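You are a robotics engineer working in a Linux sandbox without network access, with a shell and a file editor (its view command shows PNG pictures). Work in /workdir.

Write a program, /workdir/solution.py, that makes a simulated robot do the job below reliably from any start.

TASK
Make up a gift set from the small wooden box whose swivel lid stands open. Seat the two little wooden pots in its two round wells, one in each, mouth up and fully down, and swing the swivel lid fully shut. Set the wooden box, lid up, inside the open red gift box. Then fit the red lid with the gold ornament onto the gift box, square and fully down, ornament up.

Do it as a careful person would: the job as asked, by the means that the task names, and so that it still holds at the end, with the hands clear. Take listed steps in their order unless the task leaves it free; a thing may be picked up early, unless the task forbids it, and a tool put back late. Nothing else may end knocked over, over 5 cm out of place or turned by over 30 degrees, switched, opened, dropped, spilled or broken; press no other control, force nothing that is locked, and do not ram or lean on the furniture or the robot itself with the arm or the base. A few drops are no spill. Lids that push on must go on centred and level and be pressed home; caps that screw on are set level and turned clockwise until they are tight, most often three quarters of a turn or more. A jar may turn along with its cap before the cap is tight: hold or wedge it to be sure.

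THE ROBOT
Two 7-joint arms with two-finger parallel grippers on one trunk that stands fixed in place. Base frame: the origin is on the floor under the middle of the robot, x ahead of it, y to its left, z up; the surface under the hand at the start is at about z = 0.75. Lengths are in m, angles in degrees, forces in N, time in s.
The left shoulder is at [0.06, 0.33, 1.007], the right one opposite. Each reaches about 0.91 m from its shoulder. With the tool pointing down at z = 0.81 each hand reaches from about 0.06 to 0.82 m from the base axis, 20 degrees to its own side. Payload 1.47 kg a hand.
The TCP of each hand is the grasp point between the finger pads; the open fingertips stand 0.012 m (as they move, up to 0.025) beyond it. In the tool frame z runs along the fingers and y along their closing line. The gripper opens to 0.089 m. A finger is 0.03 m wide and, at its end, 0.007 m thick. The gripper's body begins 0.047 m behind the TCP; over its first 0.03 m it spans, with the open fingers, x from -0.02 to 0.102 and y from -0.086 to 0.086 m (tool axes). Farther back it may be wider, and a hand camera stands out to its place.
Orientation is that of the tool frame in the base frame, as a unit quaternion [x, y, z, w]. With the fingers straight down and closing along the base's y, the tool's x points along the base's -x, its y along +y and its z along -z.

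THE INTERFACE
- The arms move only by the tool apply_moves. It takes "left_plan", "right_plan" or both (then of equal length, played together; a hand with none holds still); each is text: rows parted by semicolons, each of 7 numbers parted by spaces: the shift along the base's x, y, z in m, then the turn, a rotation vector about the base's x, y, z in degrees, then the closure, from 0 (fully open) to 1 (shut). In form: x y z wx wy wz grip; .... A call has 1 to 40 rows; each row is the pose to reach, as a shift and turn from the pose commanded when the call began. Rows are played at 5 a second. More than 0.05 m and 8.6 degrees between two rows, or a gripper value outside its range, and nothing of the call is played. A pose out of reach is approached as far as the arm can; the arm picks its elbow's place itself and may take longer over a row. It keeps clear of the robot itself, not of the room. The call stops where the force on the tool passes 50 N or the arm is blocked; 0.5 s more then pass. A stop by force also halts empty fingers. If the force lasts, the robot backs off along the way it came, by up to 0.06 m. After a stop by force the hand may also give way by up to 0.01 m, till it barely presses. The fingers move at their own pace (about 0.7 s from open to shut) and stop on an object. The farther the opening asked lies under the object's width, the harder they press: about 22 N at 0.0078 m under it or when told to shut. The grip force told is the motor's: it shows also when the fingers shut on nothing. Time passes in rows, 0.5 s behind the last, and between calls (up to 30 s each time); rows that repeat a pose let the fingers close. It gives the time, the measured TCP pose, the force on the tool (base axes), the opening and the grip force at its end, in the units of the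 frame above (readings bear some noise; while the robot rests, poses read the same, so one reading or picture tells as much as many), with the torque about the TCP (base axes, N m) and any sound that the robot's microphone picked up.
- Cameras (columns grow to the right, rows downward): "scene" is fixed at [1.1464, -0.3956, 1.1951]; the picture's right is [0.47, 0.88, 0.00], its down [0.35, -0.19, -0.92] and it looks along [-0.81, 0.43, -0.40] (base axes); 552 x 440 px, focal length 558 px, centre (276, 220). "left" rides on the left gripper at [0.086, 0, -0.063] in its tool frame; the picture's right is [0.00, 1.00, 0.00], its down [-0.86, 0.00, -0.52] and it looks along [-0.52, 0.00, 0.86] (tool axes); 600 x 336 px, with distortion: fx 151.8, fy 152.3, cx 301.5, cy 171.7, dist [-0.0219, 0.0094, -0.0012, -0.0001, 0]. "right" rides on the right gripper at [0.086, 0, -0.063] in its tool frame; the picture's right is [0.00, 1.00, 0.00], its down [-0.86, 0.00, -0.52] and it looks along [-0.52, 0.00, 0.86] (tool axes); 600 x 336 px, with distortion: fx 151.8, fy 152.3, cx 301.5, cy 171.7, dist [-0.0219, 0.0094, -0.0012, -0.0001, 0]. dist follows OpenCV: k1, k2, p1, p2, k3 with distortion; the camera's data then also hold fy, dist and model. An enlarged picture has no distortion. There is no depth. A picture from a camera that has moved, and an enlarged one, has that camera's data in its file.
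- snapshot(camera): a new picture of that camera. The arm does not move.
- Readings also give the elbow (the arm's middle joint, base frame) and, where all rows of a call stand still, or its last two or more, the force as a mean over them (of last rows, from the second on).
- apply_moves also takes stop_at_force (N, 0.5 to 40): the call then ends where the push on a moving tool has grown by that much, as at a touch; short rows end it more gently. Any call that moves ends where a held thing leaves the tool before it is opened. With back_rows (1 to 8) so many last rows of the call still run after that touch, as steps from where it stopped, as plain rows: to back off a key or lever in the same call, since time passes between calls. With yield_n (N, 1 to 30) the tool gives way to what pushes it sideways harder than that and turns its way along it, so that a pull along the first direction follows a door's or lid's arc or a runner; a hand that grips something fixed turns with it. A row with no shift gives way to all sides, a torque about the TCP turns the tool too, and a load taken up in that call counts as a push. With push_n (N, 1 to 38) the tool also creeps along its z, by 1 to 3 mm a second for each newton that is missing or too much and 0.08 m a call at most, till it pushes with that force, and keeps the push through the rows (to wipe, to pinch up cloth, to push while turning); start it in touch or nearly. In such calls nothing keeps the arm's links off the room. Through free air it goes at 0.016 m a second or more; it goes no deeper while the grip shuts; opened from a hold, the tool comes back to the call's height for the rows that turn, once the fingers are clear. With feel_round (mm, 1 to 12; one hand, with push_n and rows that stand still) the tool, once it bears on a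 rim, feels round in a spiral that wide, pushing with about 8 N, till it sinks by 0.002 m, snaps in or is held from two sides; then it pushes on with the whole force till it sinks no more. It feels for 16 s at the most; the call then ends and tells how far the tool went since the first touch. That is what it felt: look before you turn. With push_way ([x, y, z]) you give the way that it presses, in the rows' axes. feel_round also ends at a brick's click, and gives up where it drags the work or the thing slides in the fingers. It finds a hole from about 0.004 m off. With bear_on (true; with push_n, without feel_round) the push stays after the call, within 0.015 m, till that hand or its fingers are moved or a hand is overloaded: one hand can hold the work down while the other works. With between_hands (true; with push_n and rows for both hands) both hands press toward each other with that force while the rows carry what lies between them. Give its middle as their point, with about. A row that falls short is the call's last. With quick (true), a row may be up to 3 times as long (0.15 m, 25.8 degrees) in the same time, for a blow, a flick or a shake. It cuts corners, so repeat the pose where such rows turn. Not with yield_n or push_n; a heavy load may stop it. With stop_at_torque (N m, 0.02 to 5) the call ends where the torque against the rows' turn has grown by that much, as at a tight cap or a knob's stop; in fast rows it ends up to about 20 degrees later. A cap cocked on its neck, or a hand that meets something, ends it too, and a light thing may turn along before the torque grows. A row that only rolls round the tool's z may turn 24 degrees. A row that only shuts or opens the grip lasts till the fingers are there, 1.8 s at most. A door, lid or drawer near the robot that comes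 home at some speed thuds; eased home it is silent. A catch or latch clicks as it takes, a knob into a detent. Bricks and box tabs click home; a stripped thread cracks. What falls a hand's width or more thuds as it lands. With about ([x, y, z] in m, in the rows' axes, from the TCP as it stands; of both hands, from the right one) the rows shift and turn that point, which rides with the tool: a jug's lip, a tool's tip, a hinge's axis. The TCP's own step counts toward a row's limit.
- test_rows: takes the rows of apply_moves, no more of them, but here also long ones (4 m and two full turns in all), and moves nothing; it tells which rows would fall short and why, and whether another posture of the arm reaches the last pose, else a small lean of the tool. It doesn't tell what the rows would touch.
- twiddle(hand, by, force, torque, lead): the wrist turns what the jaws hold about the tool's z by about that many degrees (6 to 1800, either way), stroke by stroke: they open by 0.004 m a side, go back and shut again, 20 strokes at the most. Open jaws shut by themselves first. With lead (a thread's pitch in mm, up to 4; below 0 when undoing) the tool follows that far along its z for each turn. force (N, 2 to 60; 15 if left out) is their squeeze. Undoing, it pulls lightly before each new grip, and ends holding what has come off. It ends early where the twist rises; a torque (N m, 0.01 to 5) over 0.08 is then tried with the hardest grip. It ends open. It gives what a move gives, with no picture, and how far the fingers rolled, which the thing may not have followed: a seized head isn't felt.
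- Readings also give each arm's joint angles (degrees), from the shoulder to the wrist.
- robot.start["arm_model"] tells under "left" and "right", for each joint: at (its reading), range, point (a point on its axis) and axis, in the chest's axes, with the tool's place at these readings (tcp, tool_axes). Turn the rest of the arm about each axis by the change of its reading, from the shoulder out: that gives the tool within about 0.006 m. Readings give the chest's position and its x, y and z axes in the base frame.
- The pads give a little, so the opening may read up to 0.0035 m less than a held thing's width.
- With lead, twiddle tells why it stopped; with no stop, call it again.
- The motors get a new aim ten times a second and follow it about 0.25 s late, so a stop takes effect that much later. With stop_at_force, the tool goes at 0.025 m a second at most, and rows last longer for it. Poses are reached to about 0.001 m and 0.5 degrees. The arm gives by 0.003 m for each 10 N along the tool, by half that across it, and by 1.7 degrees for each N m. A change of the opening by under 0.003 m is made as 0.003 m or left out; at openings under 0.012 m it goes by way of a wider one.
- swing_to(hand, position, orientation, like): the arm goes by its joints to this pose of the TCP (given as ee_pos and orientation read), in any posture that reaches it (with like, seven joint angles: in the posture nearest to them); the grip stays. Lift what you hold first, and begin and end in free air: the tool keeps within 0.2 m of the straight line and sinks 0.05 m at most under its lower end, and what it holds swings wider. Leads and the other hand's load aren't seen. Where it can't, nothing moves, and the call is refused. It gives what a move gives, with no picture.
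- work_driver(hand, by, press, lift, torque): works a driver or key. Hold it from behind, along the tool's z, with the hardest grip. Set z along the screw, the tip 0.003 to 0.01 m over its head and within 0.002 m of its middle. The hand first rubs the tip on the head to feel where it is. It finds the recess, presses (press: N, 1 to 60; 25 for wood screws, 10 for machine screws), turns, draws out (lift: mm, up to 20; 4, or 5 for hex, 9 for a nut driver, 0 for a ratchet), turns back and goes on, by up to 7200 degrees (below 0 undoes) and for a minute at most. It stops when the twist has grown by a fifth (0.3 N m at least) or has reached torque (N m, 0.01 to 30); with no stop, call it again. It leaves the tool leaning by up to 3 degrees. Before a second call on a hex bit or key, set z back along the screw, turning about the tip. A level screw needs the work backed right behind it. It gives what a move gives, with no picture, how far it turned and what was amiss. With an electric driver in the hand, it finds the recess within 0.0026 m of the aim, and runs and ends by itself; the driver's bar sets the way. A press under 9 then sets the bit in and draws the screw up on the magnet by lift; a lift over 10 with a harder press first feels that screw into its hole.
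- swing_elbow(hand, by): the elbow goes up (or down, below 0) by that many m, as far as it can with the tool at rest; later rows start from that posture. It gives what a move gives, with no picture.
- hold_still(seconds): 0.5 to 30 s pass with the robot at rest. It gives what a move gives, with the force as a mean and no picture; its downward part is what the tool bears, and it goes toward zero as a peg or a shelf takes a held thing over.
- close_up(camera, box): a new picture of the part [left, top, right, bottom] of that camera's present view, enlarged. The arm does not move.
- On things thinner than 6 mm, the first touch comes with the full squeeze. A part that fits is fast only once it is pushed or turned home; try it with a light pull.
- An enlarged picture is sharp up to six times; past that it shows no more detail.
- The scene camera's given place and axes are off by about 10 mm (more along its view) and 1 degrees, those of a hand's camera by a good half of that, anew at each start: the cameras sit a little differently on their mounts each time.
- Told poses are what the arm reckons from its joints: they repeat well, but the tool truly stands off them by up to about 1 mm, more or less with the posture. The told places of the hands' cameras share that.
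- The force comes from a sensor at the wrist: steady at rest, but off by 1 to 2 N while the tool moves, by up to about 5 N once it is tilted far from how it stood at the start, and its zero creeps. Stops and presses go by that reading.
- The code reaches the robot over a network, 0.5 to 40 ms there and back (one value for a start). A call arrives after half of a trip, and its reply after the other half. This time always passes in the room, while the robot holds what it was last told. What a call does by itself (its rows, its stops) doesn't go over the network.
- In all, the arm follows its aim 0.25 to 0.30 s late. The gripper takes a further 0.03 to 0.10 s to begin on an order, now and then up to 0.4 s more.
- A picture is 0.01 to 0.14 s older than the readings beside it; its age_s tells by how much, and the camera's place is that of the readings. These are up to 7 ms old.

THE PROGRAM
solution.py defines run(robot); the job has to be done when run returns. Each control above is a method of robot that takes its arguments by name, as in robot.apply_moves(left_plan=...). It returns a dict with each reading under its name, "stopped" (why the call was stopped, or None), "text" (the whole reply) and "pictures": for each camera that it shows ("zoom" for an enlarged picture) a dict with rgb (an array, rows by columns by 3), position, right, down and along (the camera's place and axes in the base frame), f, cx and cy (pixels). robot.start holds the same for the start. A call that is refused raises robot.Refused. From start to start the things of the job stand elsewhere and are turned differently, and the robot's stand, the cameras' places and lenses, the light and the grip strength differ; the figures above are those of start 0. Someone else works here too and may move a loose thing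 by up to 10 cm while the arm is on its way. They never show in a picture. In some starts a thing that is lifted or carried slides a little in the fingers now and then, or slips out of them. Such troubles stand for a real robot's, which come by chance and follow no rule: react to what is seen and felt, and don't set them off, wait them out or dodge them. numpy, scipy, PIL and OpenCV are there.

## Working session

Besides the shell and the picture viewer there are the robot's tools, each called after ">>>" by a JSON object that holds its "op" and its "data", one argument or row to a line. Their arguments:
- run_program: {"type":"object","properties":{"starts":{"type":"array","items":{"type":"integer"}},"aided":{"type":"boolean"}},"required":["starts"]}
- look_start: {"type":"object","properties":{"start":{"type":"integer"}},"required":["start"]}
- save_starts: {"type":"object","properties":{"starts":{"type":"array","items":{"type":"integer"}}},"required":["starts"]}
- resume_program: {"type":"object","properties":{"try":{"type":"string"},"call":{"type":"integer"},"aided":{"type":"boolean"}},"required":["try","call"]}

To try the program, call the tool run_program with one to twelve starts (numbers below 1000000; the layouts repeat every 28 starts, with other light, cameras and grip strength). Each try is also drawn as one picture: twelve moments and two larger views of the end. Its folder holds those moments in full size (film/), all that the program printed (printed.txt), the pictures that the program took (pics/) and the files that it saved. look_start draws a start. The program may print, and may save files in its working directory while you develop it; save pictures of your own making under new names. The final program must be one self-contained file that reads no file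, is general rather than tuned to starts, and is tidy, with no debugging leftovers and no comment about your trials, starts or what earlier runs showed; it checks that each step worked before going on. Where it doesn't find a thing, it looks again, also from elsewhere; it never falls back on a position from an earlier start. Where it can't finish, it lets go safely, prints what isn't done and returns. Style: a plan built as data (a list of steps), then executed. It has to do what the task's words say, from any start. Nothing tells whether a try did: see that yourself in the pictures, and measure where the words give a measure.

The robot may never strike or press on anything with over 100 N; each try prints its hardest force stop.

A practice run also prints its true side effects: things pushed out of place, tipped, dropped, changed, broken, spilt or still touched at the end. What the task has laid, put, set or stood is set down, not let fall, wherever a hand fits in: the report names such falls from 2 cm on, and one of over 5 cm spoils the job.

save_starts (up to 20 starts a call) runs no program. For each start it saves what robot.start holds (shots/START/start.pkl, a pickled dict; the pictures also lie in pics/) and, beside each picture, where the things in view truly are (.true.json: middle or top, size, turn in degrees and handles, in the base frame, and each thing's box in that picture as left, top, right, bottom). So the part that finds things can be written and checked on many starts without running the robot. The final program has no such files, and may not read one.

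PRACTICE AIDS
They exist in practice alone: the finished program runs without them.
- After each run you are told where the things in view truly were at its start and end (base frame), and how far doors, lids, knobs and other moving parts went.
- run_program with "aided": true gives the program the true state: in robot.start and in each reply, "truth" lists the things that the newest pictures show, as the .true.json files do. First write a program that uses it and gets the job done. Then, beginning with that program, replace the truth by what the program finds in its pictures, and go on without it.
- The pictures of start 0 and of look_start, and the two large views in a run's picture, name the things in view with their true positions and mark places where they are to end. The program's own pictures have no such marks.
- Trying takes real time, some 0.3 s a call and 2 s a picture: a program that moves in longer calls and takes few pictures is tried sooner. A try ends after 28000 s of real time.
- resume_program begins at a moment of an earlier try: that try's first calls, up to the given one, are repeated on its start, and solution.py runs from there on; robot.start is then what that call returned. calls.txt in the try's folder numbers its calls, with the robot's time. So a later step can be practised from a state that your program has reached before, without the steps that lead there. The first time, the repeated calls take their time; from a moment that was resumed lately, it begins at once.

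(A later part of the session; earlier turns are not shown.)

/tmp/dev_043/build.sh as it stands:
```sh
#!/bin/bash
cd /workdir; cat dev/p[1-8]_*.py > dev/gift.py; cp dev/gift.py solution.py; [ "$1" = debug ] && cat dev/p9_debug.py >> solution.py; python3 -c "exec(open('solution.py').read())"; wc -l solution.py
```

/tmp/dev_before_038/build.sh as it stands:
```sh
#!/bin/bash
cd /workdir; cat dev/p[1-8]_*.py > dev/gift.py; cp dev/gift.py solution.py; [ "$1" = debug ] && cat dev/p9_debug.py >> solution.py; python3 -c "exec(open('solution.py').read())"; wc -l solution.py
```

```bash
cd /workdir && sed -n 930,1330p solution.py
```

```text
class Bench:
    """The two arms and what has been seen of the table."""

    def __init__(self, robot):
        self.robot = robot
        self.left, self.right = Arm(robot, "left"), Arm(robot, "right")
        self.front, self.back = WORK_AREA[:, 0]
        self.gift = self.cover = self.case = self.leaning_case = None
        self.pots, self.seated = [], set()
        self.case_set_down = self.sought_under_lid = False

    def take_arm(self, name, swapped=False):
        """The arm of that name, or its fellow if swapped, with the other one out of its way."""
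        arm, other = (self.left, self.right)[::-SIDE[name] if swapped else SIDE[name]]
        other.park()
        return arm

    def has_pot(self, index):
        return index in self.seated

    def lacks_pot(self):
        return len(self.pots) + len(self.seated) < 2

    def is_shut(self):
        return self.case[4] < 3

    def is_packed(self):
        return self.case_set_down and self.case[2] == TABLE + GIFT_FLOOR

    def is_covered(self):
        return (self.cover is not None and distance(self.cover, self.gift) < 0.02
                and abs(self.cover[2] - TABLE - GIFT[2] - COVER_SHEET) < 0.0025)

    def gift_walls(self):
        gift = Gift.blocks(self.gift)[0]
        walls = []
        for axis, side in product((0, 1), (1, -1)):
            inset = np.eye(3)[axis] * (gift.half[axis] - GIFT_WALL / 2)
            walls.append(Block(gift.world(side * inset), gift.axes, gift.half - inset))
        return walls

    def obstacles(self, *without):
        """The cuboids of the stock and of each thing whose pose is not among those given."""
        blocks = [Block(np.array([self.back + 0.3, 0, TABLE]), np.eye(3),
                        np.array([0.3, 2.0, STOCK_HEIGHT]))]
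        things = [(Gift, self.gift), (Cover, self.cover), (Case, self.case)]
        for shape, pose in things + [(Pot, pot) for pot in self.pots]:
            if pose is not None and not any(pose is other for other in without):
                blocks += self.gift_walls() if shape is Gift else shape.blocks(pose)
        return blocks

    def screens(self, arm, *without):
        return [block.grown(0.002) for block in self.obstacles(*without)[1:] + arm.held()]

    def in_gift(self, place):
        return Gift.blocks(self.gift)[0].gap(above(place, TABLE + GIFT[2] / 2)) < 0

    def travel(self, arm, position, yaw, opening=None):
        """Goes over the things to a pose, within the wrist's range and clear of the stock."""
        arm.rise(min(position[2], COVER_CRUISE))
        arm.opening = arm.opening if opening is None else opening
        start, start_yaw = arm.aim, arm.yaw
        roll = arm.wrist(position, yaw) - (arm.joints[6] + 180)
        expected = arm.bearing(position) - arm.bearing(start) + arm.side * roll
        spin = expected + wrap(yaw - start_yaw - expected)
        lean = turn_vector(arm.aim_axes @ downward(start_yaw).T)
        body = np.vstack([hand_skin(arm.opening), *(
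            block.skin(0.05) for block in (arm.load.blocks if arm.load else []))])

        def pose(t):
            return (start + t * (position - start),
                    turn((1 - t) * lean) @ downward(start_yaw + t * spin))

        def extent(place, axes):
            points = place + body @ axes.T
            return (points[:, 0] - np.maximum(points[:, 2] - TABLE - STOCK_HEIGHT, 0)).max()

        limit = max(self.back - 0.012, extent(*pose(0)), extent(*pose(1)))
        count = int(max(np.linalg.norm(position - start) / 0.03, abs(spin) / 7.2,
                        np.linalg.norm(lean) / 2)) + 1
        poses = [pose(t) for t in np.arange(1, count + 1) / count]
        arm.follow([(place - (max(extent(place, axes) - limit, 0), 0, 0), axes)
                    for place, axes in poses])

    def lookouts(self, arm):
        """Places and wrist angles to look at the table from, in rounds."""
        rows = {"right": (0.06, -0.18, -0.42), "left": (0.06, 0.32)}[arm.name]
        near = max(self.front, 0.37)
        for x, z, yaw, shift in ((0.11, 0.97, 0, 0), (0.22, 0.93, 100, 0.07),
                                 (0.06, 0.92, 60, -0.07)):
            places = [np.array([near + x, y + shift, z]) for y in rows]
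            yield [(place, np.clip(wrap(arm.wrist(place, arm.side * yaw)), 20, 180))
                   for place in places]

    def overviews(self, arm):
        """Yields a growing list of wide pictures, each time with some from new places."""
        views = []
        for lookouts in self.lookouts(arm):
            for place, wrist in lookouts:
                arm.swing(place, wrist)
                arm.set_opening(OPENING)
                views.append(arm.snapshot())
            yield views

    def look_at_case(self, arm, view=None, free=(0, 1, 3, 4)):
        """Measures the wooden box anew, seeking it nearby if it has been moved."""
        screens = self.screens(arm, self.case)
        view = view or arm.close_up(Case.blocks(self.case), 0.015)
        found = (fit_case(view, self.case, 0.007, screens, free)
                 or search_case(arm.snapshot(), around(self.case, 0.22), screens, self.case[2]))
        self.case = pose_found(Case, found)

    def look_at_gift(self, arm, view=None):
        self.gift = self.look_at_red(arm, Gift, self.gift, view)

    def look_at_cover(self, arm):
        self.cover = self.look_at_red(arm, Cover, self.cover)

    def look_at_red(self, arm, shape, pose, view=None):
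        """Measures a red thing anew, seeking it nearby unless the lid blocks the camera."""
        screens = self.screens(arm, pose)
        view = view or arm.close_up(shape.blocks(pose), 0.015)
        if arm.holds(NAMES[Cover]):
            return pose_found(shape, fit_red(view, shape, pose, (0.004, 0.010), screens, [0]))
        return pose_found(shape, fit_red(view, shape, pose, (0.004, 0.014), screens)
                          or search_red(arm.snapshot(), shape, around(pose, 0.25), screens))

    def look_at_pot(self, arm):
        """Measures the first loose pot anew, seeking it nearby if it has been moved."""
        pot = self.pots[0]
        screens, foot = self.screens(arm, pot), Pot.foot(pot)
        found = (fit_pot(arm.close_up(Pot.blocks(pot), 0.02), pot, foot, 0.007, screens)
                 or next(iter(search_pots(arm.snapshot(), around(pot, 0.14), screens, foot)), None))
        self.pots[0] = pose_found(Pot, found)


def pose_found(shape, found):
    if not found:
        raise Trouble(f"the {NAMES[shape]} is not where it was")
    return found.pose


def best_of(views, search):
    """The pose of the best find in several pictures; one seen from nearby counts more."""
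    finds = [(view, search(view)) for view in views]
    rated = [(merit(found) / np.linalg.norm(found.pose[:3] - view.eye), found.pose)
             for view, found in finds if found]
    return max(rated, key=lambda pair: pair[0], default=(0, None))[1]


# ------------------------------------------------------------------ planning
class Station(namedtuple("Station", "place yaw lean roll", defaults=(0.0, 0.0))):
    """A pose of the tool. A way to do something is a list of stations."""

    @property
    def axes(self):
        return downward(self.yaw, self.lean, self.roll)

    @classmethod
    def of(cls, position, axes):
        return cls(position, yaw_of(axes), np.degrees(np.arcsin(axes[2, 0])))


GAPE = 0.014        # how much wider than a thing the fingers are on their way down to it
LEAST_ROOM, AMPLE_ROOM = 0.003, 0.012
NEAREST_LEAN = 0.31  # with more reach to spare than this, the wrist cannot lean the hand back


def best_way(arm, options, opening, obstacles, near_wrist=None):
    """Among (way, cost) options, a roomy way that turns the wrist little, or None."""
    near_wrist = arm.joints[6] + 180 if near_wrist is None else near_wrist
    ranked = sorted((cost + abs(arm.wrist(way[0].place, way[0].yaw) - near_wrist) / 360, i)
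                    for i, (way, cost) in enumerate(options)
                    if all(arm.reaches(above(place, CRUISE), *posture) for place, *posture in way))
    best, lowest = None, np.inf
    for cost, i in ranked:
        if cost >= lowest:
            break
        way = options[i][0]
        room = clearance(np.vstack([stop.place + hand_skin(opening) @ stop.axes.T for stop in way]),
                         obstacles)
        cost += 2 * max(1 - room / AMPLE_ROOM, 0)
        if room > LEAST_ROOM and cost < lowest:
            best, lowest = way, cost
    return best


def way_over(bench, arm, pose):
    """A hover over a thing or just before it, lined up with it if that can be."""
    place = arm.within_reach(np.array([min(pose[0], bench.back - 0.10), pose[1], CRUISE]), 0.002)
    options = [([Station(place, pose[3] + twist)], abs(wrap(twist, 180)) / 30)
               for twist in range(0, 360, 15)]
    return best_way(arm, options, OPENING, bench.obstacles())


def pot_width(pot):
    """A pot is gripped across its belly, or by its flat faces if it stands on edge."""
    return POT_HEIGHT if pot[4] == 90 else 2 * POT_RADIUS


def way_to_pot(arm, pot, obstacles, near_wrist=None):
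    """A grip just under a pot's middle, from where it can be lifted straight up."""
    if clearance(skin(Pot.blocks(pot)) + UP * 0.02, obstacles) < LEAST_ROOM:
        return None
    place = pot[:3] + UP * (fingertip(pot_width(pot)) - 0.0045)
    yaws = pot[3] + np.array([90, 270]) if pot[4] == 90 else range(0, 360, 10)
    options = [([Station(place + about_z(yaw) @ (aside, 0, 0), yaw)], 400 * abs(aside))
               for yaw, aside in product(yaws, (0, -0.005, 0.005))]
    return best_way(arm, options, pot_width(pot) + GAPE, obstacles, near_wrist)


def way_to_topple(arm, pot, obstacles):
    """A push with the shut fingers on the mouth's side of a pot that stands on edge."""
    height = Pot.foot(pot) + 0.022 + fingertip(0)
    places = [above(pot[:2] + offset * heading(pot[3]), height) for offset in (0.032, 0.0)]
    return best_way(arm, [([Station(place, pot[3] + half) for place in places], 0)
                          for half in (0, 180)], 0.0, obstacles)


def corner_grip(place, yaw, lean, width=2 * POT_RADIUS):
    """The station at which the lower corners of the leaning fingers hold a thing at that place."""
    corner = np.array([-0.009, 0, fingertip(width) - 0.0035])
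    return Station(place - downward(yaw, lean) @ corner, yaw, lean)


def way_to_upend(arm, pot, obstacles):
    """A grip with the leaning fingers, and a quarter turn onto the pot's edge.

    The wrist comes straight on the way, so the hand leans in the arm's plane or well off it.
    """
    options = [([corner_grip(above(pot, Pot.foot(pot) + height), yaw, lean)
                 for height, lean in ((POT_HEIGHT / 2, 58), (0.03, 58), (0.03, 28), (0.03, -2),
                                      (0.03, -32), (POT_RADIUS, -32))], 0)
               for yaw in arm.bearing(pot) + 180 + np.array([0, -32, 32, -45, 45])]
    mid_reach = 0.14 < arm.spare_reach(above(pot, CRUISE)) < NEAREST_LEAN
    return best_way(arm, options, 2 * POT_RADIUS + GAPE, obstacles, 180) if mid_reach else None


def way_to_well(arm, case, index, obstacles):
    """The fingers just over the box's top on either side of a well."""
    place = Case.well(case, index) + UP * (0.001 + fingertip(2 * POT_RADIUS))
    aside = arm.load.blocks[0].centre * (1, 0, 0) if arm.holds(NAMES[Pot]) else np.zeros(3)
    options = [([Station(place - downward(case[3] + twist) @ aside, case[3] + twist)],
                abs(wrap(twist, 180)) / 300) for twist in range(0, 360, 10)]
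    return best_way(arm, options, 0.040, obstacles + Case.blocks(case)[1:])


def way_to_case(arm, case, obstacles, near_wrist=None):
    """A grip across the wooden box, near its middle."""
    height = case[2] + 0.009 + fingertip(CASE[1])
    options = [([Station(above(case[:2] + along * heading(case[3]), height), case[3] + half)],
                30 * abs(along)) for along, half in product((0, -0.01, 0.01, 0.02), (0, 180))]
    lid = Case.blocks(case)[1:] if case[4] > 5 else []
    return best_way(arm, options, CASE[1] + GAPE, obstacles + lid, near_wrist)


def way_to_leaning_case(arm, body, opening, obstacles):
    """A grip across the wooden box with the hand slanted as it is, from a hover over its lid."""
    options = []
    for along, height, half in product((0, -0.01, 0.01, -0.02, 0.02), (0.009, 0.014), (0, 180)):
        axes = body.axes @ downward(half)
        lean, roll = np.degrees([np.arctan2(axes[2, 0], -axes[2, 2]), np.arcsin(axes[2, 1])])
        grip = height - CASE[2] / 2 + fingertip(CASE[1])
        options.append(([Station(body.world((along, 0, grip + gap)), yaw_of(axes), lean, roll)
                         for gap in (0.045, 0)], 30 * (abs(along) + height)))
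    return best_way(arm, options, opening, obstacles, 180)


def way_to_shut(arm, case, obstacles):
    """A grip across the swivel lid, just over the box's top, and its arc to past the stop."""
    angles = np.linspace(case[4], -7, int(abs(case[4]) / 7) + 3)
    swept = [Case.blocks(np.array([*case[:4], angle]))[1] for angle in angles]
    if clearance(skin(swept), obstacles) < LEAST_ROOM:
        return None
    pin = above(Case.pin(case), case[2] + CASE[2] + 0.003 + fingertip(SWIVEL[1]))
    options = [([Station(pin + about_z(yaw) @ (lever, -PIN[1], 0), yaw + half)
                 for yaw in case[3] + angles], 30 * abs(lever - 0.035))
               for lever, half in product((0.035, 0.025, 0.05), (0, 180))]
    return best_way(arm, options, SWIVEL[1] + GAPE, obstacles)


def way_to_stand(arm, block, obstacles):
    """The pose in which the hand lets go of its load with its first cuboid on this one."""
    way = [Station.of(*arm.pose_for(block))]
    return best_way(arm, [(way, 0)], arm.load.width + GAPE, obstacles)


def entry_side(bench, arm):
    """The outward normal of the gift box's wall that the load crosses, never the stock's side."""
    sides = [heading(bench.gift[3] + twist) for twist in (0, 90, 180, 270)]
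    return max((side for side in sides if side[0] < 0.2),
               key=lambda side: side @ (arm.taken_from[:2] - bench.gift[:2]))


def way_into_gift(bench, arm):
    """Where the held wooden box goes: square in the gift box, as near its middle as can be."""
    gift, walls, options = Gift.blocks(bench.gift)[0], bench.gift_walls(), []
    ticks, side = np.arange(-0.024, 0.025, 0.004), entry_side(bench, arm)
    for dx, dy, twist in product(ticks, ticks, (0, 90, 180, 270)):
        centre = above(gift.world((dx, dy, 0)), TABLE + GIFT_FLOOR + CASE[2] / 2)
        body = Block(centre, about_z(bench.gift[3] + twist), CASE / 2)
        if clearance(body.skin(1.0), walls) > 0.006:
            sideways = abs(body.axes[:2, 1] @ side)
            options.append(([Station.of(*arm.pose_for(body))], 20 * np.hypot(dx, dy) + sideways))
    return best_way(arm, options, CASE[1] + 0.010, bench.obstacles(bench.case))


def covering_yaw(arm, gift):
    """The tool's yaw over the gift box: lined up with it, the camera towards the other arm."""
    return 90 * arm.side + wrap(gift[3] - 90 * arm.side, 90)


def way_to_cover(bench, arm):
    """A grip on the ornament's knob, leaning as the lid does."""
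    normal, final_yaw = Cover.blocks(bench.cover)[0].axes[:, 2], covering_yaw(arm, bench.gift)
    options = []
    for half, twist in product((0, 180), range(-30, 31, 15)):
        yaw = bench.cover[3] + final_yaw - bench.gift[3] + half + twist
        ahead, across, _ = normal @ about_z(yaw)
        place = bench.cover[:3] + normal * (0.002 + fingertip(KNOB_WIDTH) + 0.026 * abs(across))
        options.append(([Station(place, yaw, np.degrees(np.arcsin(ahead)))], abs(twist) / 30))
    return best_way(arm, options, KNOB_WIDTH + GAPE, bench.obstacles(bench.cover),
                    arm.wrist(bench.gift, final_yaw))


def is_workable(bench, arm, case, margin=0.0):
    """Whether all that is left to do with the wooden box can be done where it stands."""
    others, fixed = ([block.grown(margin) for block in bench.obstacles(bench.case, *pots)]
                     for pots in ([], bench.pots))

    def ways():
        for pot in bench.pots:
            if way_to_pot(arm, pot, fixed[:1]):
                yield way_to_pot(arm, pot, fixed[:1] + [b.grown(margin) for b in Case.blocks(case)])
        for index in {0, 1} - bench.seated:
            yield way_to_well(arm, case, index, others)
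        # The box may turn along a little as its lid is swung shut.
        for twist in (0, -case[4] / 10):
            centre = Case.pin(case) - about_z(case[3] + twist)[:2, :2] @ PIN
            yield way_to_case(arm, np.array([*centre, case[2], case[3] + twist, 0]), fixed)
        yield way_to_shut(arm, case, fixed)

    return all(ways())


def free_places(bench, shape, pose, twists=(0,)):
    """Yields poses on the table with room all round for a thing, the nearest first."""
    obstacles = bench.obstacles(pose) + Gift.blocks(bench.gift)
    ticks = np.arange(-0.30, 0.301, 0.02)
    shifts = sorted(product(ticks, ticks, twists),
                    key=lambda s: np.hypot(*s[:2]) + abs(s[2]) / 1500)
    for dx, dy, twist in shifts:
        spot = pose + np.array([dx, dy, 0, twist, 0, 0])[:len(pose)]
        blocks = shape.blocks(spot)
        on_table = (skin(blocks[:1], 1.0)[:, 0].min() > bench.front + 0.01
                    and -0.55 < spot[1] < max(pose[1], 0.3) + 0.001)
        if on_table and clearance(skin(blocks), obstacles) > AMPLE_ROOM:
            yield spot


def way_to_draw(bench, arm, shape, pose, width):
    """A leaning grip of that width, or with none a press from above, and a pull into the open."""
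    obstacles, body = bench.obstacles(pose) + Gift.blocks(bench.gift), skin(shape.blocks(pose))
    top = above(pose, body[np.linalg.norm(body[:, :2] - pose[:2], axis=1) < 0.009, 2].max())
    postures = [(yaw, 0) for yaw in range(0, 360, 30) if not width]
    if arm.spare_reach(above(pose, CRUISE)) < NEAREST_LEAN:
        yaws = pose[3] + np.array([0, 180]) if width == CASE[1] else range(0, 360, 10)
        postures += [(yaw, lean) for yaw, lean in product(yaws, (25, 40, 58))
                     if abs(arm.wrist(pose, yaw) - 180) < 33]

    def station(shift, yaw, lean):
        if width:
            return corner_grip(shape.blocks(pose)[0].centre + shift, yaw, lean, width)
        tip = downward(yaw, lean) @ (-0.015 * bool(lean), 0, fingertip(0))
        return Station(top + shift - tip, yaw, lean)

    def is_open(spot):
        path = np.vstack([body + t * (spot - pose)[:3] for t in np.linspace(0.2, 1, 5)])
        return (spot[0] < bench.back - 0.125 and arm.spare_reach(above(spot, COVER_CRUISE)) > 0.03
                and distance(spot, pose) > 0.03 and clearance(path, obstacles) > -0.002
                and clearance(path[-len(body):], obstacles) > 0.025)

    for spot in islice(filter(is_open, free_places(bench, shape, pose)), 12):
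        shift, lift = (spot - pose)[:3], UP * 0.005
        shifts = 0, lift, shift / 2 + lift, shift + lift, shift
        options = [([station(by, yaw, lean) for by in shifts], lean / 100)
                   for yaw, lean in postures]
        way = best_way(arm, options, width + GAPE if width else 0.0, obstacles, 180)
        if way:
            return way
    return None


# ------------------------------------------------------------------ handling
def approach(bench, arm, plan, look, opening=None, height=CRUISE):
    """Hovers over the start of a way, looking and planning anew until its thing stays put."""
    def hover(way):
        if not way:
            raise NoWay(f"the {arm.name} hand cannot get there")
        place = above(way[0].place, arm.carry_height() if arm.load else height)
        bench.travel(arm, place, way[0].yaw, opening)
```

```bash
cd /workdir && sed -n 1330,1700p solution.py
```

```text
        bench.travel(arm, place, way[0].yaw, opening)

    hover(plan())
    for _ in range(4):
        look(arm)
        way = plan()
        stayed = way and distance(way[0].place, arm.aim) < 0.012
        if not stayed or abs(wrap(way[0].yaw - arm.yaw)) > 16:
            hover(way)
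        if stayed:
            return way
    raise Trouble("the thing does not stay put")


def descend(arm, station):
    if distance(station.place, arm.aim) > 0.002 or abs(wrap(station.yaw - arm.yaw)) > 2:
        arm.move(above(station.place, arm.aim[2]), station.axes)
    if arm.feel(station.place, station.axes) and arm.position[2] > station.place[2] + 0.002:
        raise Trouble("the fingers met something on their way down")


def lean_in(bench, arm, station, opening):
    """Leans the hand as at a station, clear of the stock, and brings it over that station."""
    arm.swing(np.array([min(station.place[0], bench.back - 0.13), station.place[1], HIGH]), 180)
    bench.travel(arm, above(arm.aim, CRUISE), station.yaw, opening)
    arm.move(arm.aim, station.axes)
    arm.move(above(station.place, CRUISE), station.axes)


def straighten_up(arm):
    """Ends a lean, and brings back the elbow that has swung aside for it."""
    arm.swing(above(arm.aim, HIGH), 180)


def take_along(bench, arm, way, name, width):
    """Takes a thing along a way with the leaning fingers."""
    lean_in(bench, arm, way[0], width + GAPE)
    descend(arm, way[0])
    arm.pinch(name, width)
    try:
        for station in way[1:-1]:
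            arm.move(station.place, station.axes, step=0.01)
        arm.feel(way[-1].place - UP * 0.003, step=0.002, force=3)
    finally:
        arm.release()
    straighten_up(arm)


def drag(bench, arm, way):
    """Slides a thing along a way under the shut fingertips; the arm's give sets the pressure."""
    lean_in(bench, arm, way[0], 0.0)
    if not arm.feel(way[0].place - UP * 0.016, step=0.003, force=3):
        raise Trouble("there is nothing under the fingers")
    depths = [0.004, *[0.008] * 21, 0.004, 0]
    shares = np.clip(np.linspace(-0.1, 1.1, len(depths)), 0, 1)
    arm.follow([(arm.aim + share * (way[-1].place - way[0].place) - UP * depth, arm.aim_axes)
                for share, depth in zip(shares, depths)])
    straighten_up(arm)


def draw_out(bench, arm, shape):
    """Brings a thing that cannot be lifted where it stands into the open."""
    pose = bench.pots[0] if shape is Pot else bench.case if shape is Case else bench.cover
    for width in {Pot: [2 * POT_RADIUS], Case: [CASE[1], 0], Cover: [0]}[shape]:
        way = way_to_draw(bench, arm, shape, pose, width)
        if way:
            break
    else:
        raise NoWay(f"the {arm.name} hand cannot get at the {NAMES[shape]}")
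    if width:
        take_along(bench, arm, way, NAMES[shape], width)
    else:
        drag(bench, arm, way)
    pose[:2] += (way[-1].place - way[0].place)[:2]


def reach_for(bench, arm, shape, *approach_with):
    """Approaches a thing in order to grip it, drawing it out first if there is no way to it."""
    for _ in range(2):
        try:
            return approach(bench, arm, *approach_with)
        except NoWay:
            draw_out(bench, arm, shape)
    return approach(bench, arm, *approach_with)


def stand_load(arm, station):
    """Lowers what is held onto a station and lets go; tells whether it got down there."""
    arm.move(above(station.place, arm.aim[2]), station.axes)
    if not arm.feel(station.place + UP * 0.008):
        arm.feel(station.place - UP * 0.006, step=0.0015, force=3)
    if 0.003 < arm.position[2] - station.place[2] < 0.034:
        # What has tipped in the fingers comes level as it is pressed on.
        arm.feel(station.place - UP * 0.003, step=0.002, force=9)
    if arm.position[2] > station.place[2] + 0.016:
        return False
    arm.release()
    arm.rise(CRUISE)
    return True


def put_aside(bench, arm, suits=lambda spot: True):
    """Stands what the hand holds on a free place that suits, near where it came from."""
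    held, origin = arm.held()[0], arm.taken_from[:2]
    if arm.holds(NAMES[Pot]):
        tilt = 90 - 90 * round(held.axes[2, 2])
        shape, pose = Pot, Pot.standing(origin, TABLE, yaw_of(held.axes), tilt)
    elif arm.holds(NAMES[Case]):
        shape, pose = Case, np.array([*origin, TABLE, yaw_of(held.axes), bench.case[4]])
        bench.case = pose
    else:
        shape, pose = Cover, np.array([*origin, TABLE + COVER[2], yaw_of(held.axes), 0, 0])
    taken = []
    for spot in free_places(bench, shape, pose, (0, -30, 30, -60, 60)):
        way = way_to_stand(arm, shape.blocks(spot)[0], bench.obstacles(pose))
        if way and all(distance(spot, other) > 0.08 for other in taken) and suits(spot):
            bench.travel(arm, above(way[0].place, arm.carry_height()), way[0].yaw)
            if stand_load(arm, way[0]):
                return spot
            taken.append(spot)
        if len(taken) == 3:
            break
    raise Trouble(f"there is no free place for the {arm.load.name}")


def let_go(bench, arm):
    """Lowers what the hand holds onto whatever is under it."""
    for _ in range(5):
        with suppress(Trouble):
            arm.feel(above(arm.aim, TABLE))
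            break
    arm.release()


def hand_over(bench, arm):
    """Stands what the hand holds where the other hand reaches it too."""
    put_aside(bench, arm, lambda spot: all(
        other.spare_reach(above(spot, COVER_CRUISE)) > 0.02 for other in (bench.left, bench.right)))


# ------------------------------------------------------------------- surveys
def calibrate(bench, arm):
    """Finds how the camera sits on the hand from views of the gift box from several sides."""
    for overviews in bench.overviews(arm):
        # Until the mount is known, the box may seem to float or lean.
        gift = best_of(overviews, lambda view: search_red(view, Gift, WORK_AREA, lifts=(0.002,)))
        if gift is None:
            continue
        views = []
        for dx, dy, height, wrist in ((-0.03, 0.07, 0.19, 200), (-0.07, 0.0, 0.17, 145),
                                      (0.0, 0.05, 0.20, 85), (0.02, -0.04, 0.18, 60),
                                      (-0.03, 0.0, 0.15, 25)):
            arm.swing(above(gift[:2] + (dx, dy * arm.side), TABLE + height), wrist)
            views.append(arm.close_up(Gift.blocks(gift), 0.03))
        guesses = [np.array([*gift[:2], TABLE + GIFT[2], gift[3] + quarter, 0, 0])
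                   for quarter in (0, 90)]
        found = max((fit(views, Gift, guess, [0, 1, 3], 0.024, calibrate=True)
                     for guess in guesses), key=merit)
        if found.share > 0.8:
            bench.gift, arm.mount, arm.calibrated = found.pose, found.mount, True
            return
    raise Trouble("the gift box is not to be made out")


def survey_wooden_things(bench, arm):
    """Looks over the table for the boxes and the pots that are still loose."""
    handled, lid, filled = bench.case is not None, None, 0
    for views in bench.overviews(arm):
        bench.front, bench.back = table_limits(views)
        gift, bench.cover = (best_of(views, lambda view: search_red(view, shape, WORK_AREA))
                             for shape in (Gift, Cover))
        if gift is None:
            continue
        bench.gift, bench.pots = gift, []
        if handled and bench.is_shut() and find_leaning_case(bench, arm):
            return
        table = np.array([[bench.front - 0.09, -0.70], [bench.back + 0.03, 0.35]])
        floors = [(views, table, TABLE)]
        if handled:
            arm.swing(above(gift, HIGH), 25)
            inside = arm.close_up(Gift.blocks(gift), 0.01)
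            floors.append(([inside], around(gift, 0.11), TABLE + GIFT_FLOOR))
        case = find_case(bench, arm, floors)
        if case is None:
            continue
        bench.case = case
        if handled:
            filled = inspect_case(bench, arm)
        lid = Case.blocks(bench.case)[1]
        for floor in floors + [(views, around(lid.centre, 0.07), lid.world(UP * lid.half)[2])]:
            if bench.lacks_pot():
                gather_pots(bench, arm, *floor)
        if not bench.lacks_pot():
            return
    if filled > len(bench.seated):
        raise Trouble("a pot lies askew or mouth down in its well")
    if lid is None or bench.sought_under_lid:
        raise Trouble("the gift box, the wooden box or a pot is nowhere to be seen")
    # The one place out of sight is under the open lid; a pot there gets the box moved aside.
    bench.pots.insert(0, Pot.standing(lid.centre, TABLE))
    bench.sought_under_lid = True


def find_leaning_case(bench, arm):
    """Notes the wooden box if it lies on the gift box's rim, and tells whether it does."""
    views = []
    for dx, dy, wrist in ((0, -0.19, 25), (0, -0.04, 25), (-0.02, -0.19, 100), (-0.04, 0, 160)):
        arm.swing(above(bench.gift[:2] + (dx, dy), HIGH), wrist)
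        views.append(arm.close_up(Gift.blocks(bench.gift), 0.08))
    found = search_leaning_case(views, bench.gift_walls())
    bench.leaning_case = found.pose if found else None
    return bool(found)


def find_case(bench, arm, floors):
    screens = bench.screens(arm, bench.case)
    for views, area, foot in floors[::-1]:
        case = best_of(views, lambda view: search_case(view, area, screens, foot))
        if case is not None and bench.in_gift(case) == (foot > TABLE):
            return case
    return None


def gather_pots(bench, arm, views, area, foot):
    """Notes the pots that the views show; a doubtful one is looked at from above first."""
    def is_new(pot):
        return (bench.front < pot[0] < bench.back and Case.blocks(bench.case)[0].gap(pot[:3]) > 0
                and bench.in_gift(pot) == (foot == TABLE + GIFT_FLOOR)
                and all(distance(pot, other) > 1.5 * POT_RADIUS for other in bench.pots + refuted))

    finds = [(merit(found) / np.linalg.norm(found.pose[:3] - view.eye), found)
             for view in views for found in search_pots(view, area, bench.screens(arm), foot, 0.2)]
    refuted = []
    for _, found in sorted(finds, key=lambda pair: -pair[0]):
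        if not bench.lacks_pot() or len(refuted) > 3 or not is_new(found.pose):
            continue
        sure = [found]
        if found.share < 0.87 or found.count < 36:
            x, y = found.pose[:2]
            arm.swing(np.array([min(x + 0.04, bench.back - 0.08), y, HIGH]), 25)
            sure = search_pots(arm.close_up(Pot.blocks(found.pose), 0.03), around(found.pose, 0.05),
                               bench.screens(arm), foot)
        if sure and is_new(sure[0].pose):
            bench.pots.append(sure[0].pose)
        else:
            refuted.append(found.pose)


def survey_red_things(bench, arm):
    """Looks for the gift box and for its lid, which may lie on the rim and hide it."""
    for views in bench.overviews(arm):
        gift, cover = (best_of(views, lambda view: search_red(view, shape, WORK_AREA))
                       for shape in (Gift, Cover))
        if gift is None or cover is None or distance(gift, cover) < GIFT[1]:
            gift = bench.gift
            cover = best_of(views, lambda view: search_red(view, Cover, around(gift, 0.28),
                                                           lifts=(0.005, 0.02, 0.04)))
        if cover is not None:
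            bench.gift, bench.cover = gift, cover
            return
    raise Trouble("the red lid is nowhere to be seen")


# ------------------------------------------------------------------ the pots
def pick_pot(bench, arm, near_wrist=None):
    def plan():
        return way_to_pot(arm, bench.pots[0], bench.obstacles(bench.pots[0]), near_wrist)

    tilt = bench.pots[0][4]
    way = reach_for(bench, arm, Pot, plan, bench.look_at_pot, pot_width(bench.pots[0]) + GAPE)
    if bench.pots[0][4] != tilt:
        return
    descend(arm, way[0])
    pot = bench.pots.pop(0)
    arm.pick_up(NAMES[Pot], pot_width(pot), Pot.blocks(pot))


def turn_pot_over(bench, arm):
    """Turns a fallen pot by a quarter: from its mouth onto its edge, or from there upright."""
    def toppled(pot):
        return Pot.standing(pot[:2] - 0.024 * heading(pot[3]), Pot.foot(pot))

    def plan(pot):
        obstacles = bench.obstacles(pot)
        if pot[4] == 180:
            return way_to_upend(arm, pot, obstacles)
        roomy = (toppled(pot)[0] > bench.front + 0.03
                 and clearance(skin(Pot.blocks(toppled(pot))), obstacles) > 0)
        return way_to_topple(arm, pot, obstacles) if roomy else None

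    approach(bench, arm, lambda: way_over(bench, arm, bench.pots[0]), bench.look_at_pot, OPENING)
    bench.look_at_pot(arm)
    pot = bench.pots[0]
    if pot[4] == 0:
        return
    way = plan(pot)
    if not way:
        pick_pot(bench, arm)
        if arm.load:
            bench.pots.insert(0, put_aside(bench, arm, plan))
    elif pot[4] == 90:
        topple(bench, arm, way)
        bench.pots[0] = toppled(pot)
    else:
        take_along(bench, arm, way, NAMES[Pot], 2 * POT_RADIUS)
        bench.pots[0] = Pot.standing(pot, Pot.foot(pot), way[0].yaw, 90)


def topple(bench, arm, way):
    bench.travel(arm, above(way[0].place, CRUISE), way[0].yaw, 0.0)
    descend(arm, way[0])
    arm.feel(way[1].place)
    arm.rise(CRUISE)


def sight_pot_and_well(bench, arm):
    """Measures, in one picture, the wooden box and how the pot sits in the fingers."""
    view = arm.close_up(Case.blocks(bench.case)[:1] + arm.held(), 0.008)
    guesses = [np.array([*(arm.held()[0].centre + arm.axes @ (x, 0, z)), 0, 0])
               for x, z in product((0, -0.005, 0.005), (0, 0.004))]
    pot = max((fit([view], WholePot, guess, [0, 1, 2], 0.003) for guess in guesses), key=merit)
    if pot.share < 0.55:
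        raise Trouble("the pot does not sit level between the fingers")
    arm.hold(NAMES[Pot], 2 * POT_RADIUS, Pot.blocks(pot.pose))
    case = fit([view], Case, bench.case, [0, 1, 3], 0.005, bench.screens(arm, bench.case))
    if case.share > 0.5 and case.count > 40 and distance(case.pose, bench.case) < 0.006:
        bench.case = case.pose
    else:
        arm.rise(arm.carry_height())
        bench.look_at_case(arm)


def seat_pot(bench, arm, index):
    def plan():
        return way_to_well(arm, bench.case, index, bench.obstacles(bench.case))

    def over_well(gap):
        return above(Case.well(bench.case, index) - station.axes @ arm.load.blocks[0].centre,
                     station.place[2] + gap)

    if not bench.pots:
        raise Trouble("no loose pot is known")
    make_room(bench, arm)
    bench.pots.sort(key=lambda pot: not way_to_pot(arm, pot, bench.obstacles(pot)))
    way = plan()
    for _ in range(8):
        if bench.pots[0][4]:
            turn_pot_over(bench, arm)
        else:
            pick_pot(bench, arm, arm.wrist(way[0].place, way[0].yaw) if way else None)
        if arm.load:
            break
    else:
        raise Trouble("a pot cannot be stood mouth up")
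    station = approach(bench, arm, plan, partial(sight_pot_and_well, bench))[0]
    for _ in range(3):
        if arm.feel(over_well(0.008), station.axes):
            raise Trouble("the pot met something above its well")
        sight_pot_and_well(bench, arm)
        if distance(over_well(0), arm.aim) > 0.012:
            raise Trouble("the wooden box has been moved")
        if distance(over_well(0), arm.aim) < 0.002:
            break
    arm.feel(over_well(0), station.axes, step=0.002, force=3)
    if arm.position[2] > over_well(0.003)[2]:
        raise Trouble("the pot does not enter its well")
    arm.release(0.007)
    press_into_well(bench, arm, index)
    if index not in bench.seated:
        raise Trouble("the pot does not stand mouth up on the floor of its well")
```

```bash
cd /workdir && sed -n 1700,2000p solution.py
```

```text
def press_into_well(bench, arm, index):
    """Levels a pot in a well with the shut fingertips and checks it; tells if one is there."""
    well = Case.well(bench.case, index) + UP * fingertip(0)
    seated = well[2] - CASE[2] + WELL_FLOOR + POT_HEIGHT
    arm.rise(well[2] + 0.016)
    arm.opening = 0.0
    arm.move(above(well, arm.aim[2]))
    axes = arm.aim_axes
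    for twist in (25, -25, 25, -25, 0):
        arm.feel(above(well, seated - 0.006), axes, step=0.002, force=5)
        if arm.position[2] < seated + 0.001 or not twist:
            break
        angles = twist * np.sin(np.linspace(0, 2 * np.pi, 24))
        arm.play([(arm.aim, about_z(angle) @ axes) for angle in angles], push_n=4)
        arm.move(above(well, arm.position[2] + 0.005), axes)
    filled, down = arm.position[2] > seated - 0.004, arm.position[2] < seated + 0.0025
    arm.rise(CRUISE)
    arm.set_opening(CASE[1] + GAPE)
    view = arm.close_up(Case.blocks(bench.case)[:1], 0.012)
    bench.look_at_case(arm, view, free=(0, 1, 3))
    bench.seated.discard(index)
    if filled and down and is_seated(view, bench.case, index):
        bench.seated.add(index)
    return filled


def study_case(bench, arm):
    approach(bench, arm, lambda: way_over(bench, arm, bench.case), bench.look_at_case,
             CASE[1] + GAPE)


def inspect_case(bench, arm):
    """Looks at the wooden box from nearby and, if it is open, counts the wells that hold a pot."""
    study_case(bench, arm)
    filled = 0
    for index in (0, 1):
        way = way_to_well(arm, bench.case, index, bench.obstacles(bench.case))
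        if way and bench.case[4] > 80:
            bench.travel(arm, above(way[0].place, CRUISE), way[0].yaw)
            filled += press_into_well(bench, arm, index)
    return filled


# ------------------------------------------------------------ the wooden box
def pick_case(bench, arm, near_wrist):
    def look(arm):
        was_shut = bench.is_shut()
        bench.look_at_case(arm)
        if was_shut and not bench.is_shut():
            raise Trouble("the swivel lid stands ajar")

    way = reach_for(bench, arm, Case,
                    lambda: way_to_case(arm, bench.case, bench.obstacles(bench.case), near_wrist),
                    look, CASE[1] + GAPE)
    descend(arm, way[0])
    arm.pick_up(NAMES[Case], CASE[1], Case.blocks(bench.case))


def pick_leaning_case(bench, arm):
    whole = LeaningCase.blocks(bench.leaning_case)[0]
    body = Block(whole.world(-UP * SWIVEL[2] / 2), whole.axes, CASE / 2)
    # The wider opening leaves room for a lid that has come ajar.
    for opening in (CASE[1] + 2 * GAPE, CASE[1] + GAPE):
        way = way_to_leaning_case(arm, body, opening, bench.obstacles(bench.case))
        if way:
            break
    else:
        raise NoWay(f"the {arm.name} hand cannot get at the wooden box on the rim")
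    hover, grip = way
    arm.swing(above(hover.place, HIGH), arm.wrist(hover.place, hover.yaw))
    arm.opening = opening
    arm.move(hover.place, hover.axes)
    if arm.feel(grip.place, grip.axes) and np.linalg.norm(arm.position - grip.place) > 0.004:
        raise Trouble("the fingers met something on their way down")
    bench.leaning_case = None
    arm.pick_up(NAMES[Case], CASE[1], [body, whole])


def make_room(bench, arm):
    """Brings the wooden box elsewhere if it or its lid is too close to something."""
    for _ in range(3):
        if is_workable(bench, arm, bench.case):
            return
        if way_to_case(arm, bench.case, bench.obstacles(bench.case)):
            pick_case(bench, arm, near_wrist=180)
            bench.case = put_aside(bench, arm, partial(is_workable, bench, arm, margin=0.003))
            bench.look_at_case(arm)
        elif way_to_case(arm, bench.case, bench.obstacles(bench.case, *bench.pots)):
            return  # Only pots are in the way, and they are about to be taken.
        else:
            draw_out(bench, arm, Case)
            study_case(bench, arm)


def shut_case(bench, arm):
    make_room(bench, arm)
    way = approach(bench, arm, lambda: way_to_shut(arm, bench.case, bench.obstacles(bench.case)),
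                   bench.look_at_case, SWIVEL[1] + GAPE)
    descend(arm, way[0])
    arm.pinch("swivel lid", SWIVEL[1])
    try:
        # The box would turn along with its lid if it were not pressed onto the table.
        arm.play([(station.place, station.axes) for station in way[:1] * 3 + way], push_n=5)
    finally:
        arm.set_opening(SWIVEL[1] + GAPE)
    arm.rise(CRUISE)
    arm.set_opening(OPENING)
    bench.case = np.array([*bench.case[:4], 0])
    bench.look_at_case(arm)


def pack_case(bench, arm):
    # A wooden box that has dropped in is set down afresh, wherever the fingers fit round it.
    bench.case_set_down = False
    if bench.leaning_case is not None:
        pick_leaning_case(bench, arm)
    elif not bench.in_gift(bench.case) or way_to_case(arm, bench.case, bench.obstacles(bench.case)):
        pick_case(bench, arm, near_wrist=140)
    else:
        bench.case_set_down = True
        return
    way = way_into_gift(bench, arm)
    if way and not bench.in_gift(arm.aim):
        # It crosses the rim end first: should it fall there sideways, it would tumble over.
        before = above(way[0].place[:2] + 0.135 * entry_side(bench, arm), arm.carry_height())
        bench.travel(arm, arm.within_reach(before), way[0].yaw)
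    station = approach(bench, arm, lambda: way_into_gift(bench, arm), bench.look_at_gift)[0]
    body = arm.load.blocks[0]
    if not stand_load(arm, station):
        raise Trouble("the wooden box met something on its way down")
    bench.case_set_down = True
    bench.case = np.array([*(station.place + station.axes @ body.centre)[:2], TABLE + GIFT_FLOOR,
                           yaw_of(station.axes @ body.axes), 0])
    arm.opening = OPENING
    arm.rise(HIGH)
    view = arm.close_up(Gift.blocks(bench.gift), 0.015)
    bench.look_at_gift(arm, view)
    bench.look_at_case(arm, view)
    if not bench.in_gift(bench.case):
        raise Trouble("the wooden box does not stand in the gift box")


# --------------------------------------------------------------- the red lid
def pose_of(block):
    """The pose of a cuboid as the Gift and Cover shapes take it."""
    yaw = yaw_of(block.axes)
    return np.array([*block.world(UP * block.half), yaw,
                     *turn_vector(block.axes @ about_z(-yaw))[:2]])


def sight_cover_and_gift(bench, arm):
    """Measures, in one picture, the gift box and how its lid sits in the fingers."""
    view = arm.close_up(arm.held() + Gift.blocks(bench.gift), 0.01)
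    cover = fit_red(view, Cover, pose_of(arm.held()[0]), (0.004, 0.014), pinned=arm.axes[:, 1])
    if not cover:
        raise Trouble("the red lid is not to be made out in the hand")
    arm.hold(NAMES[Cover], KNOB_WIDTH, Cover.blocks(cover.pose))
    if np.hypot(*cover.pose[4:]) > 12:
        raise Trouble("the red lid hangs askew in the fingers")
    bench.look_at_gift(arm, view)


def fit_cover(bench, arm):
    def home():
        """The lid's cuboid when it is fully down, turned the way round that suits the wrist."""
        yaw = yaw_of(downward(covering_yaw(arm, bench.gift)) @ arm.load.blocks[0].axes)
        top = above(bench.gift, TABLE + GIFT[2] + COVER_SHEET)
        return Cover.blocks(np.array([*top, yaw + wrap(bench.gift[3] - yaw, 180), 0, 0]))[0]

    def plan():
        """A hover from where the camera sees the rim past the lid."""
        goal = Station.of(*arm.pose_for(home()))
        way = [Station(above(goal.place[:2] + 0.034 * heading(goal.yaw), COVER_CRUISE), goal.yaw),
               goal._replace(place=above(goal.place, COVER_CRUISE))]
        return way if all(arm.reaches(*station) for station in way) else None

    way = reach_for(bench, arm, Cover, lambda: way_to_cover(bench, arm), bench.look_at_cover,
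                    KNOB_WIDTH + GAPE, bench.cover[2] + 0.085)
    if bench.is_covered():
        return
    descend(arm, way[0])
    arm.pinch(NAMES[Cover], KNOB_WIDTH)
    # The fingers have drawn the knob midway between them.
    across = arm.axes[:2, 1]
    bench.cover[:2] -= across * (across @ (bench.cover[:2] - arm.position[:2]))
    if bench.cover[2] == TABLE + COVER[2]:
        bench.look_at_cover(arm)
    cover, bench.cover = bench.cover, None
    arm.pick_up(NAMES[Cover], KNOB_WIDTH, Cover.blocks(cover))
    for hook in (False, True, True, True):
        approach(bench, arm, plan, partial(sight_cover_and_gift, bench))
        goal = home()
        if lower_cover(arm, goal, hook):
            break
    else:
        raise Trouble("the red lid does not go over the rim")
    arm.feel(arm.aim - UP * 0.008, step=0.001, force=8)
    arm.release(0.016)
    arm.rise(COVER_CRUISE)
    bench.cover = pose_of(goal)
    bench.look_at_cover(arm)


def lower_cover(arm, home, hook):
    """Lowers the lid over the rim, if asked by hooking one corner first; tells if it is down."""
    depth = COVER[2] - COVER_SHEET
    corner = home.axes @ (*np.sign(home.local(SHOULDER[arm.name])[:2]), 0)

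    def pose(lift, shift=0.0, tilt=0.0):
        axes = turn(tilt * np.cross(UP, unit(corner))) @ home.axes
        mouth = home.centre + UP * (lift - COVER[2] / 2) + shift * corner
        return arm.pose_for(Block(mouth + axes[:, 2] * COVER[2] / 2, axes, home.half))

    if hook:
        arm.move(*pose(depth + 0.012, 0.003, 3))
        stations = [(depth + 0.0015, 0.003, 3), (depth + 0.0015, -0.003, 3),
                    (depth + 0.0015, -0.002, 3), (depth - 0.004, -0.002), (0.006, -0.002),
                    (-0.004, -0.002)]
    else:
        arm.move(*pose(depth + 0.008))
        stations = [(depth - 0.004,), (0.006,), (-0.004,)]
    for station in stations:
        if arm.feel(*pose(*station), step=0.003 if station[0] == 0.006 else 0.0012, force=3):
            break
    return arm.position[2] < pose(0.008)[0][2]


# ------------------------------------------------------------------ the plan
# survey finds the things that the action needs; done tells whether the step holds.
Step = namedtuple("Step", "title hand survey action done")
ATTEMPTS = 7
PLAN = [
    Step("seat a pot in the well by the pin", "right", survey_wooden_things,
         partial(seat_pot, index=0), partial(Bench.has_pot, index=0)),
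    Step("seat a pot in the other well", "right", survey_wooden_things,
         partial(seat_pot, index=1), partial(Bench.has_pot, index=1)),
    Step("swing the swivel lid shut", "right", survey_wooden_things, shut_case, Bench.is_shut),
    Step("set the wooden box in the gift box", "right", survey_wooden_things,
         pack_case, Bench.is_packed),
    Step("fit the red lid on the gift box", "left", survey_red_things, fit_cover, Bench.is_covered),
]


def ready_arm(bench, name, swapped=False):
    arm = bench.take_arm(name, swapped)
    if not arm.calibrated:
        calibrate(bench, arm)
    return arm


def attempt(bench, title, action):
    """Does an action; returns the trouble that ended it, or None."""
    try:
        action()
    except (Trouble, bench.robot.Refused) as trouble:
        print(f"{title}: {trouble}")
        return trouble
    return None


def empty_hands(bench, for_other_hand):
    means = [hand_over] * for_other_hand + [put_aside, let_go]
    for arm, action in product((bench.left, bench.right), means):
        if arm.load:
            attempt(bench, f"set down the {arm.load.name}", partial(action, bench, arm))


def execute(bench, plan):
    """Works at the first step that does not hold, until all do; returns the steps left undone."""
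    attempts, surveyed, swapped = Counter(), None, False
    while True:
        first = next((i for i, step in enumerate(plan) if not step.done(bench)), None)
        if first is None and surveyed:
            return []
        step = plan[-1 if first is None else first]
        if attempts[step.title] >= ATTEMPTS:
            return plan[plan.index(step):]
        if surveyed is step.survey:
            trouble = attempt(bench, step.title,
                              lambda: step.action(bench, ready_arm(bench, step.hand, swapped)))
            attempts[step.title] += 1
            swapped = isinstance(trouble, NoWay) and not swapped
            empty_hands(bench, isinstance(trouble, NoWay))
            if not trouble:
                continue
        trouble = attempt(bench, step.title,
                          lambda: step.survey(bench, ready_arm(bench, step.hand)))
        attempts[step.title] += 3 * bool(trouble)
        surveyed = None if trouble else step.survey


def run(robot):
    bench = Bench(robot)
    undone = execute(bench, PLAN)
    for arm in (bench.left, bench.right):
        attempt(bench, f"withdraw the {arm.name} hand", arm.park)
    print("Not done: " + "; ".join(step.title for step in undone) if undone
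          else "The gift set is made up.")
```

```bash
cd /workdir && cp solution.py /tmp/clean_048.py && cat dev/p9_debug.py && dev/build.sh debug && cat dev/tr.sh
```

```text
# ---- practice wrapper
import pickle, traceback, time as _time
_run = run
INJECT={}
class _Spy:
    def __init__(s, r):
        s._r=r; s.start=r.start; s.Refused=r.Refused; s.log=[]; s.f=open('trace.txt','w'); s.n=0; s.tr={}
        s.rng=np.random.default_rng(int(np.asarray(r.start['pictures']['left']['rgb']).sum())); s.left=dict(INJECT)
    def inject(s,st,kw):
        h='left' if 'left_plan' in kw else 'right'; a=getattr(_B[0],h)
        if st[-2:]!=['approach','travel'] or not a.load or not s.left.get(a.load.name): return None
        rows=[r.split() for r in kw[h+'_plan'].split(';')]
        if np.linalg.norm(np.array(rows[-1][:2],float))<.05: return None
        s.left[a.load.name]-=1; f=s.rng.uniform(.45,1); R=np.array(rows,float); g=R[0,6]; R0=np.vstack([[0]*6+[g],R]); x=f*len(R)
        T=[*range(1,int(x)+1),x]; R=np.array([[np.interp(t,range(len(R0)),c) for c in R0.T] for t in T]); o=R[-1].copy(); o[6]=max(g-.25,0)
        P=lambda R:'; '.join(' '.join('%.5f'%v for v in r) for r in R)
        s._r.apply_moves(**{h+'_plan':P([*R,o,o])}); rep=dict(s._r.apply_moves(**{h+'_plan':P([[0]*6+[g]]*2)})); s.n+=2
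        rep['stopped']='injected'; rep['text']+='\nINJECTED left the tool'; return rep
    def __getattr__(s, name):
        def call(**kw):
            st=[f.name for f in traceback.extract_stack()[:-1]]; st=[n for n in st[st.index('run')+2:] if n not in('execute','attempt','<lambda>','play','follow','ready_arm','hover')]
            rep=s.inject(st,kw) if INJECT and name=='apply_moves' else None
            if rep is None: rep=getattr(s._r,name)(**kw); s.n+=1
            h=kw.get('hand') or kw.get('camera') or ('left' if 'left_plan' in kw else 'right')
            if rep.get('pictures'):
                a=getattr(_B[0],h); b=_B[0]
                s.log.append(dict(n=s.n,st=st,hand=h,pic=list(rep['pictures'].values())[0],truth=rep.get('truth'),pos=a.position,axes=a.axes,width=a.width,mount=a.mount,cal=a.calibrated,held=[tuple(x) for x in a.held()],gift=b.gift,cover=b.cover,case=b.case,pots=list(b.pots),front=b.front,back=b.back))
                print(s.n,name,'>'.join(st),file=s.f)
                for t in rep.get('truth') or []:
                    if t['name'] in('wooden pot','swivel lid','filled wooden box','red gift box lid','red gift box') and 'centre' in t and t['centre'][0]<0.8:
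                        k=(t['name'],tuple(t['centre']),t.get('yaw'),t.get('tilt'),t.get('now'))
                        if k not in s.tr: s.tr[k]=1; print('      T',*k,'rel',np.round((t['centre']-a.position)@a.axes*1e3,1) if a.load else '',file=s.f)
            else:
                snd=[l[:90] for l in rep['text'].split('\n') if not l.startswith(('left_','right_','chest','clock','left joints','right joints'))]
                print(s.n,rep['clock'],'>'.join(st),rep[h+'_ee_pos'],'yaw %.1f'%yaw_of(Rotation.from_quat(rep[h+'_orientation']).as_matrix()),'w',rep[h+'_width'],'j3/7',rep[h+'_joint angles'][2],rep[h+'_joint angles'][6],*snd,file=s.f)
            s.f.flush(); return rep
        return call
_B=[]
DRAW=0
if DRAW:
    _rf=reach_for; _done=set()
    def reach_for(bench,arm,shape,*a):
        pose=bench.pots[0] if shape is Pot else bench.case if shape is Case else bench.cover
        k=(shape,len(bench.seated))
        if k not in _done and pose[0]>bench.front+(.22 if shape is Cover else .16) and k!=(Case,0):
            _done.add(k); b=bench.back
            if shape is not Cover: bench.back=max(skin(shape.blocks(pose))[:,0].max()+.002,pose[0]+.025)
            print('forced draw',NAMES[shape])
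            try:
                draw_out(bench,arm,shape)
            except NoWay: print('no way')
            finally: bench.back=b
        return _rf(bench,arm,shape,*a)
    _mr=make_room
    def make_room(bench,arm):
        if 'first' not in _done:
            _done.add('first'); study_case(bench,arm); b=bench.back; bench.back=max(skin(Case.blocks(bench.case))[:,0].max()+.002,bench.case[0]+.025); print('forced open draw')
            try: draw_out(bench,arm,Case)
            except NoWay: print('no way')
            finally: bench.back=b
            study_case(bench,arm)
        _mr(bench,arm)
def run(robot):
    global fit
    spy=_Spy(robot); init=Bench.__init__; f0=fit
    def i2(self,r): _B.append(self); init(self,r)
    Bench.__init__=i2
    def f2(views,shape,pose,*a,**k):
        o=f0(views,shape,pose,*a,**k)
        if not any(f.name.startswith(('search','is_seated')) for f in traceback.extract_stack()) and (shape not in(Mouth,WholePot) or o.share<.8):
            print('      fit',shape.__name__,np.round(o.pose[:3],4),np.round(o.pose[3:],1),'%.2f'%o.share,o.count,'d',np.round((o.pose-pose)[:3]*1e3,1),np.round(o.mount,4) if k.get('calibrate') else '',file=spy.f)
        return o
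    fit=f2
    try: _run(spy)
    finally:
        spy.f.close(); pickle.dump(spy.log,open('log.pkl','wb')); print('cpu %.0f'%_time.process_time())
2077 solution.py
#!/bin/bash
# tr.sh RUN FROM TO : compact trace
awk -v a=$2 -v b=$3 '/^[0-9]/{n=$1} n>=a&&n<=b' /workdir/runs/$1/trace.txt | grep -v 'overviews>' | sed -E 's/ j3\/7 [-0-9.]+ [-0-9.]+//; s/None//g; s/>(set_opening|move|close_up)//; s/ rel $//; s/ +/ /g; s/the force on the tool changed.*/FORCE/; s/\[\] //' | cut -c1-170
```

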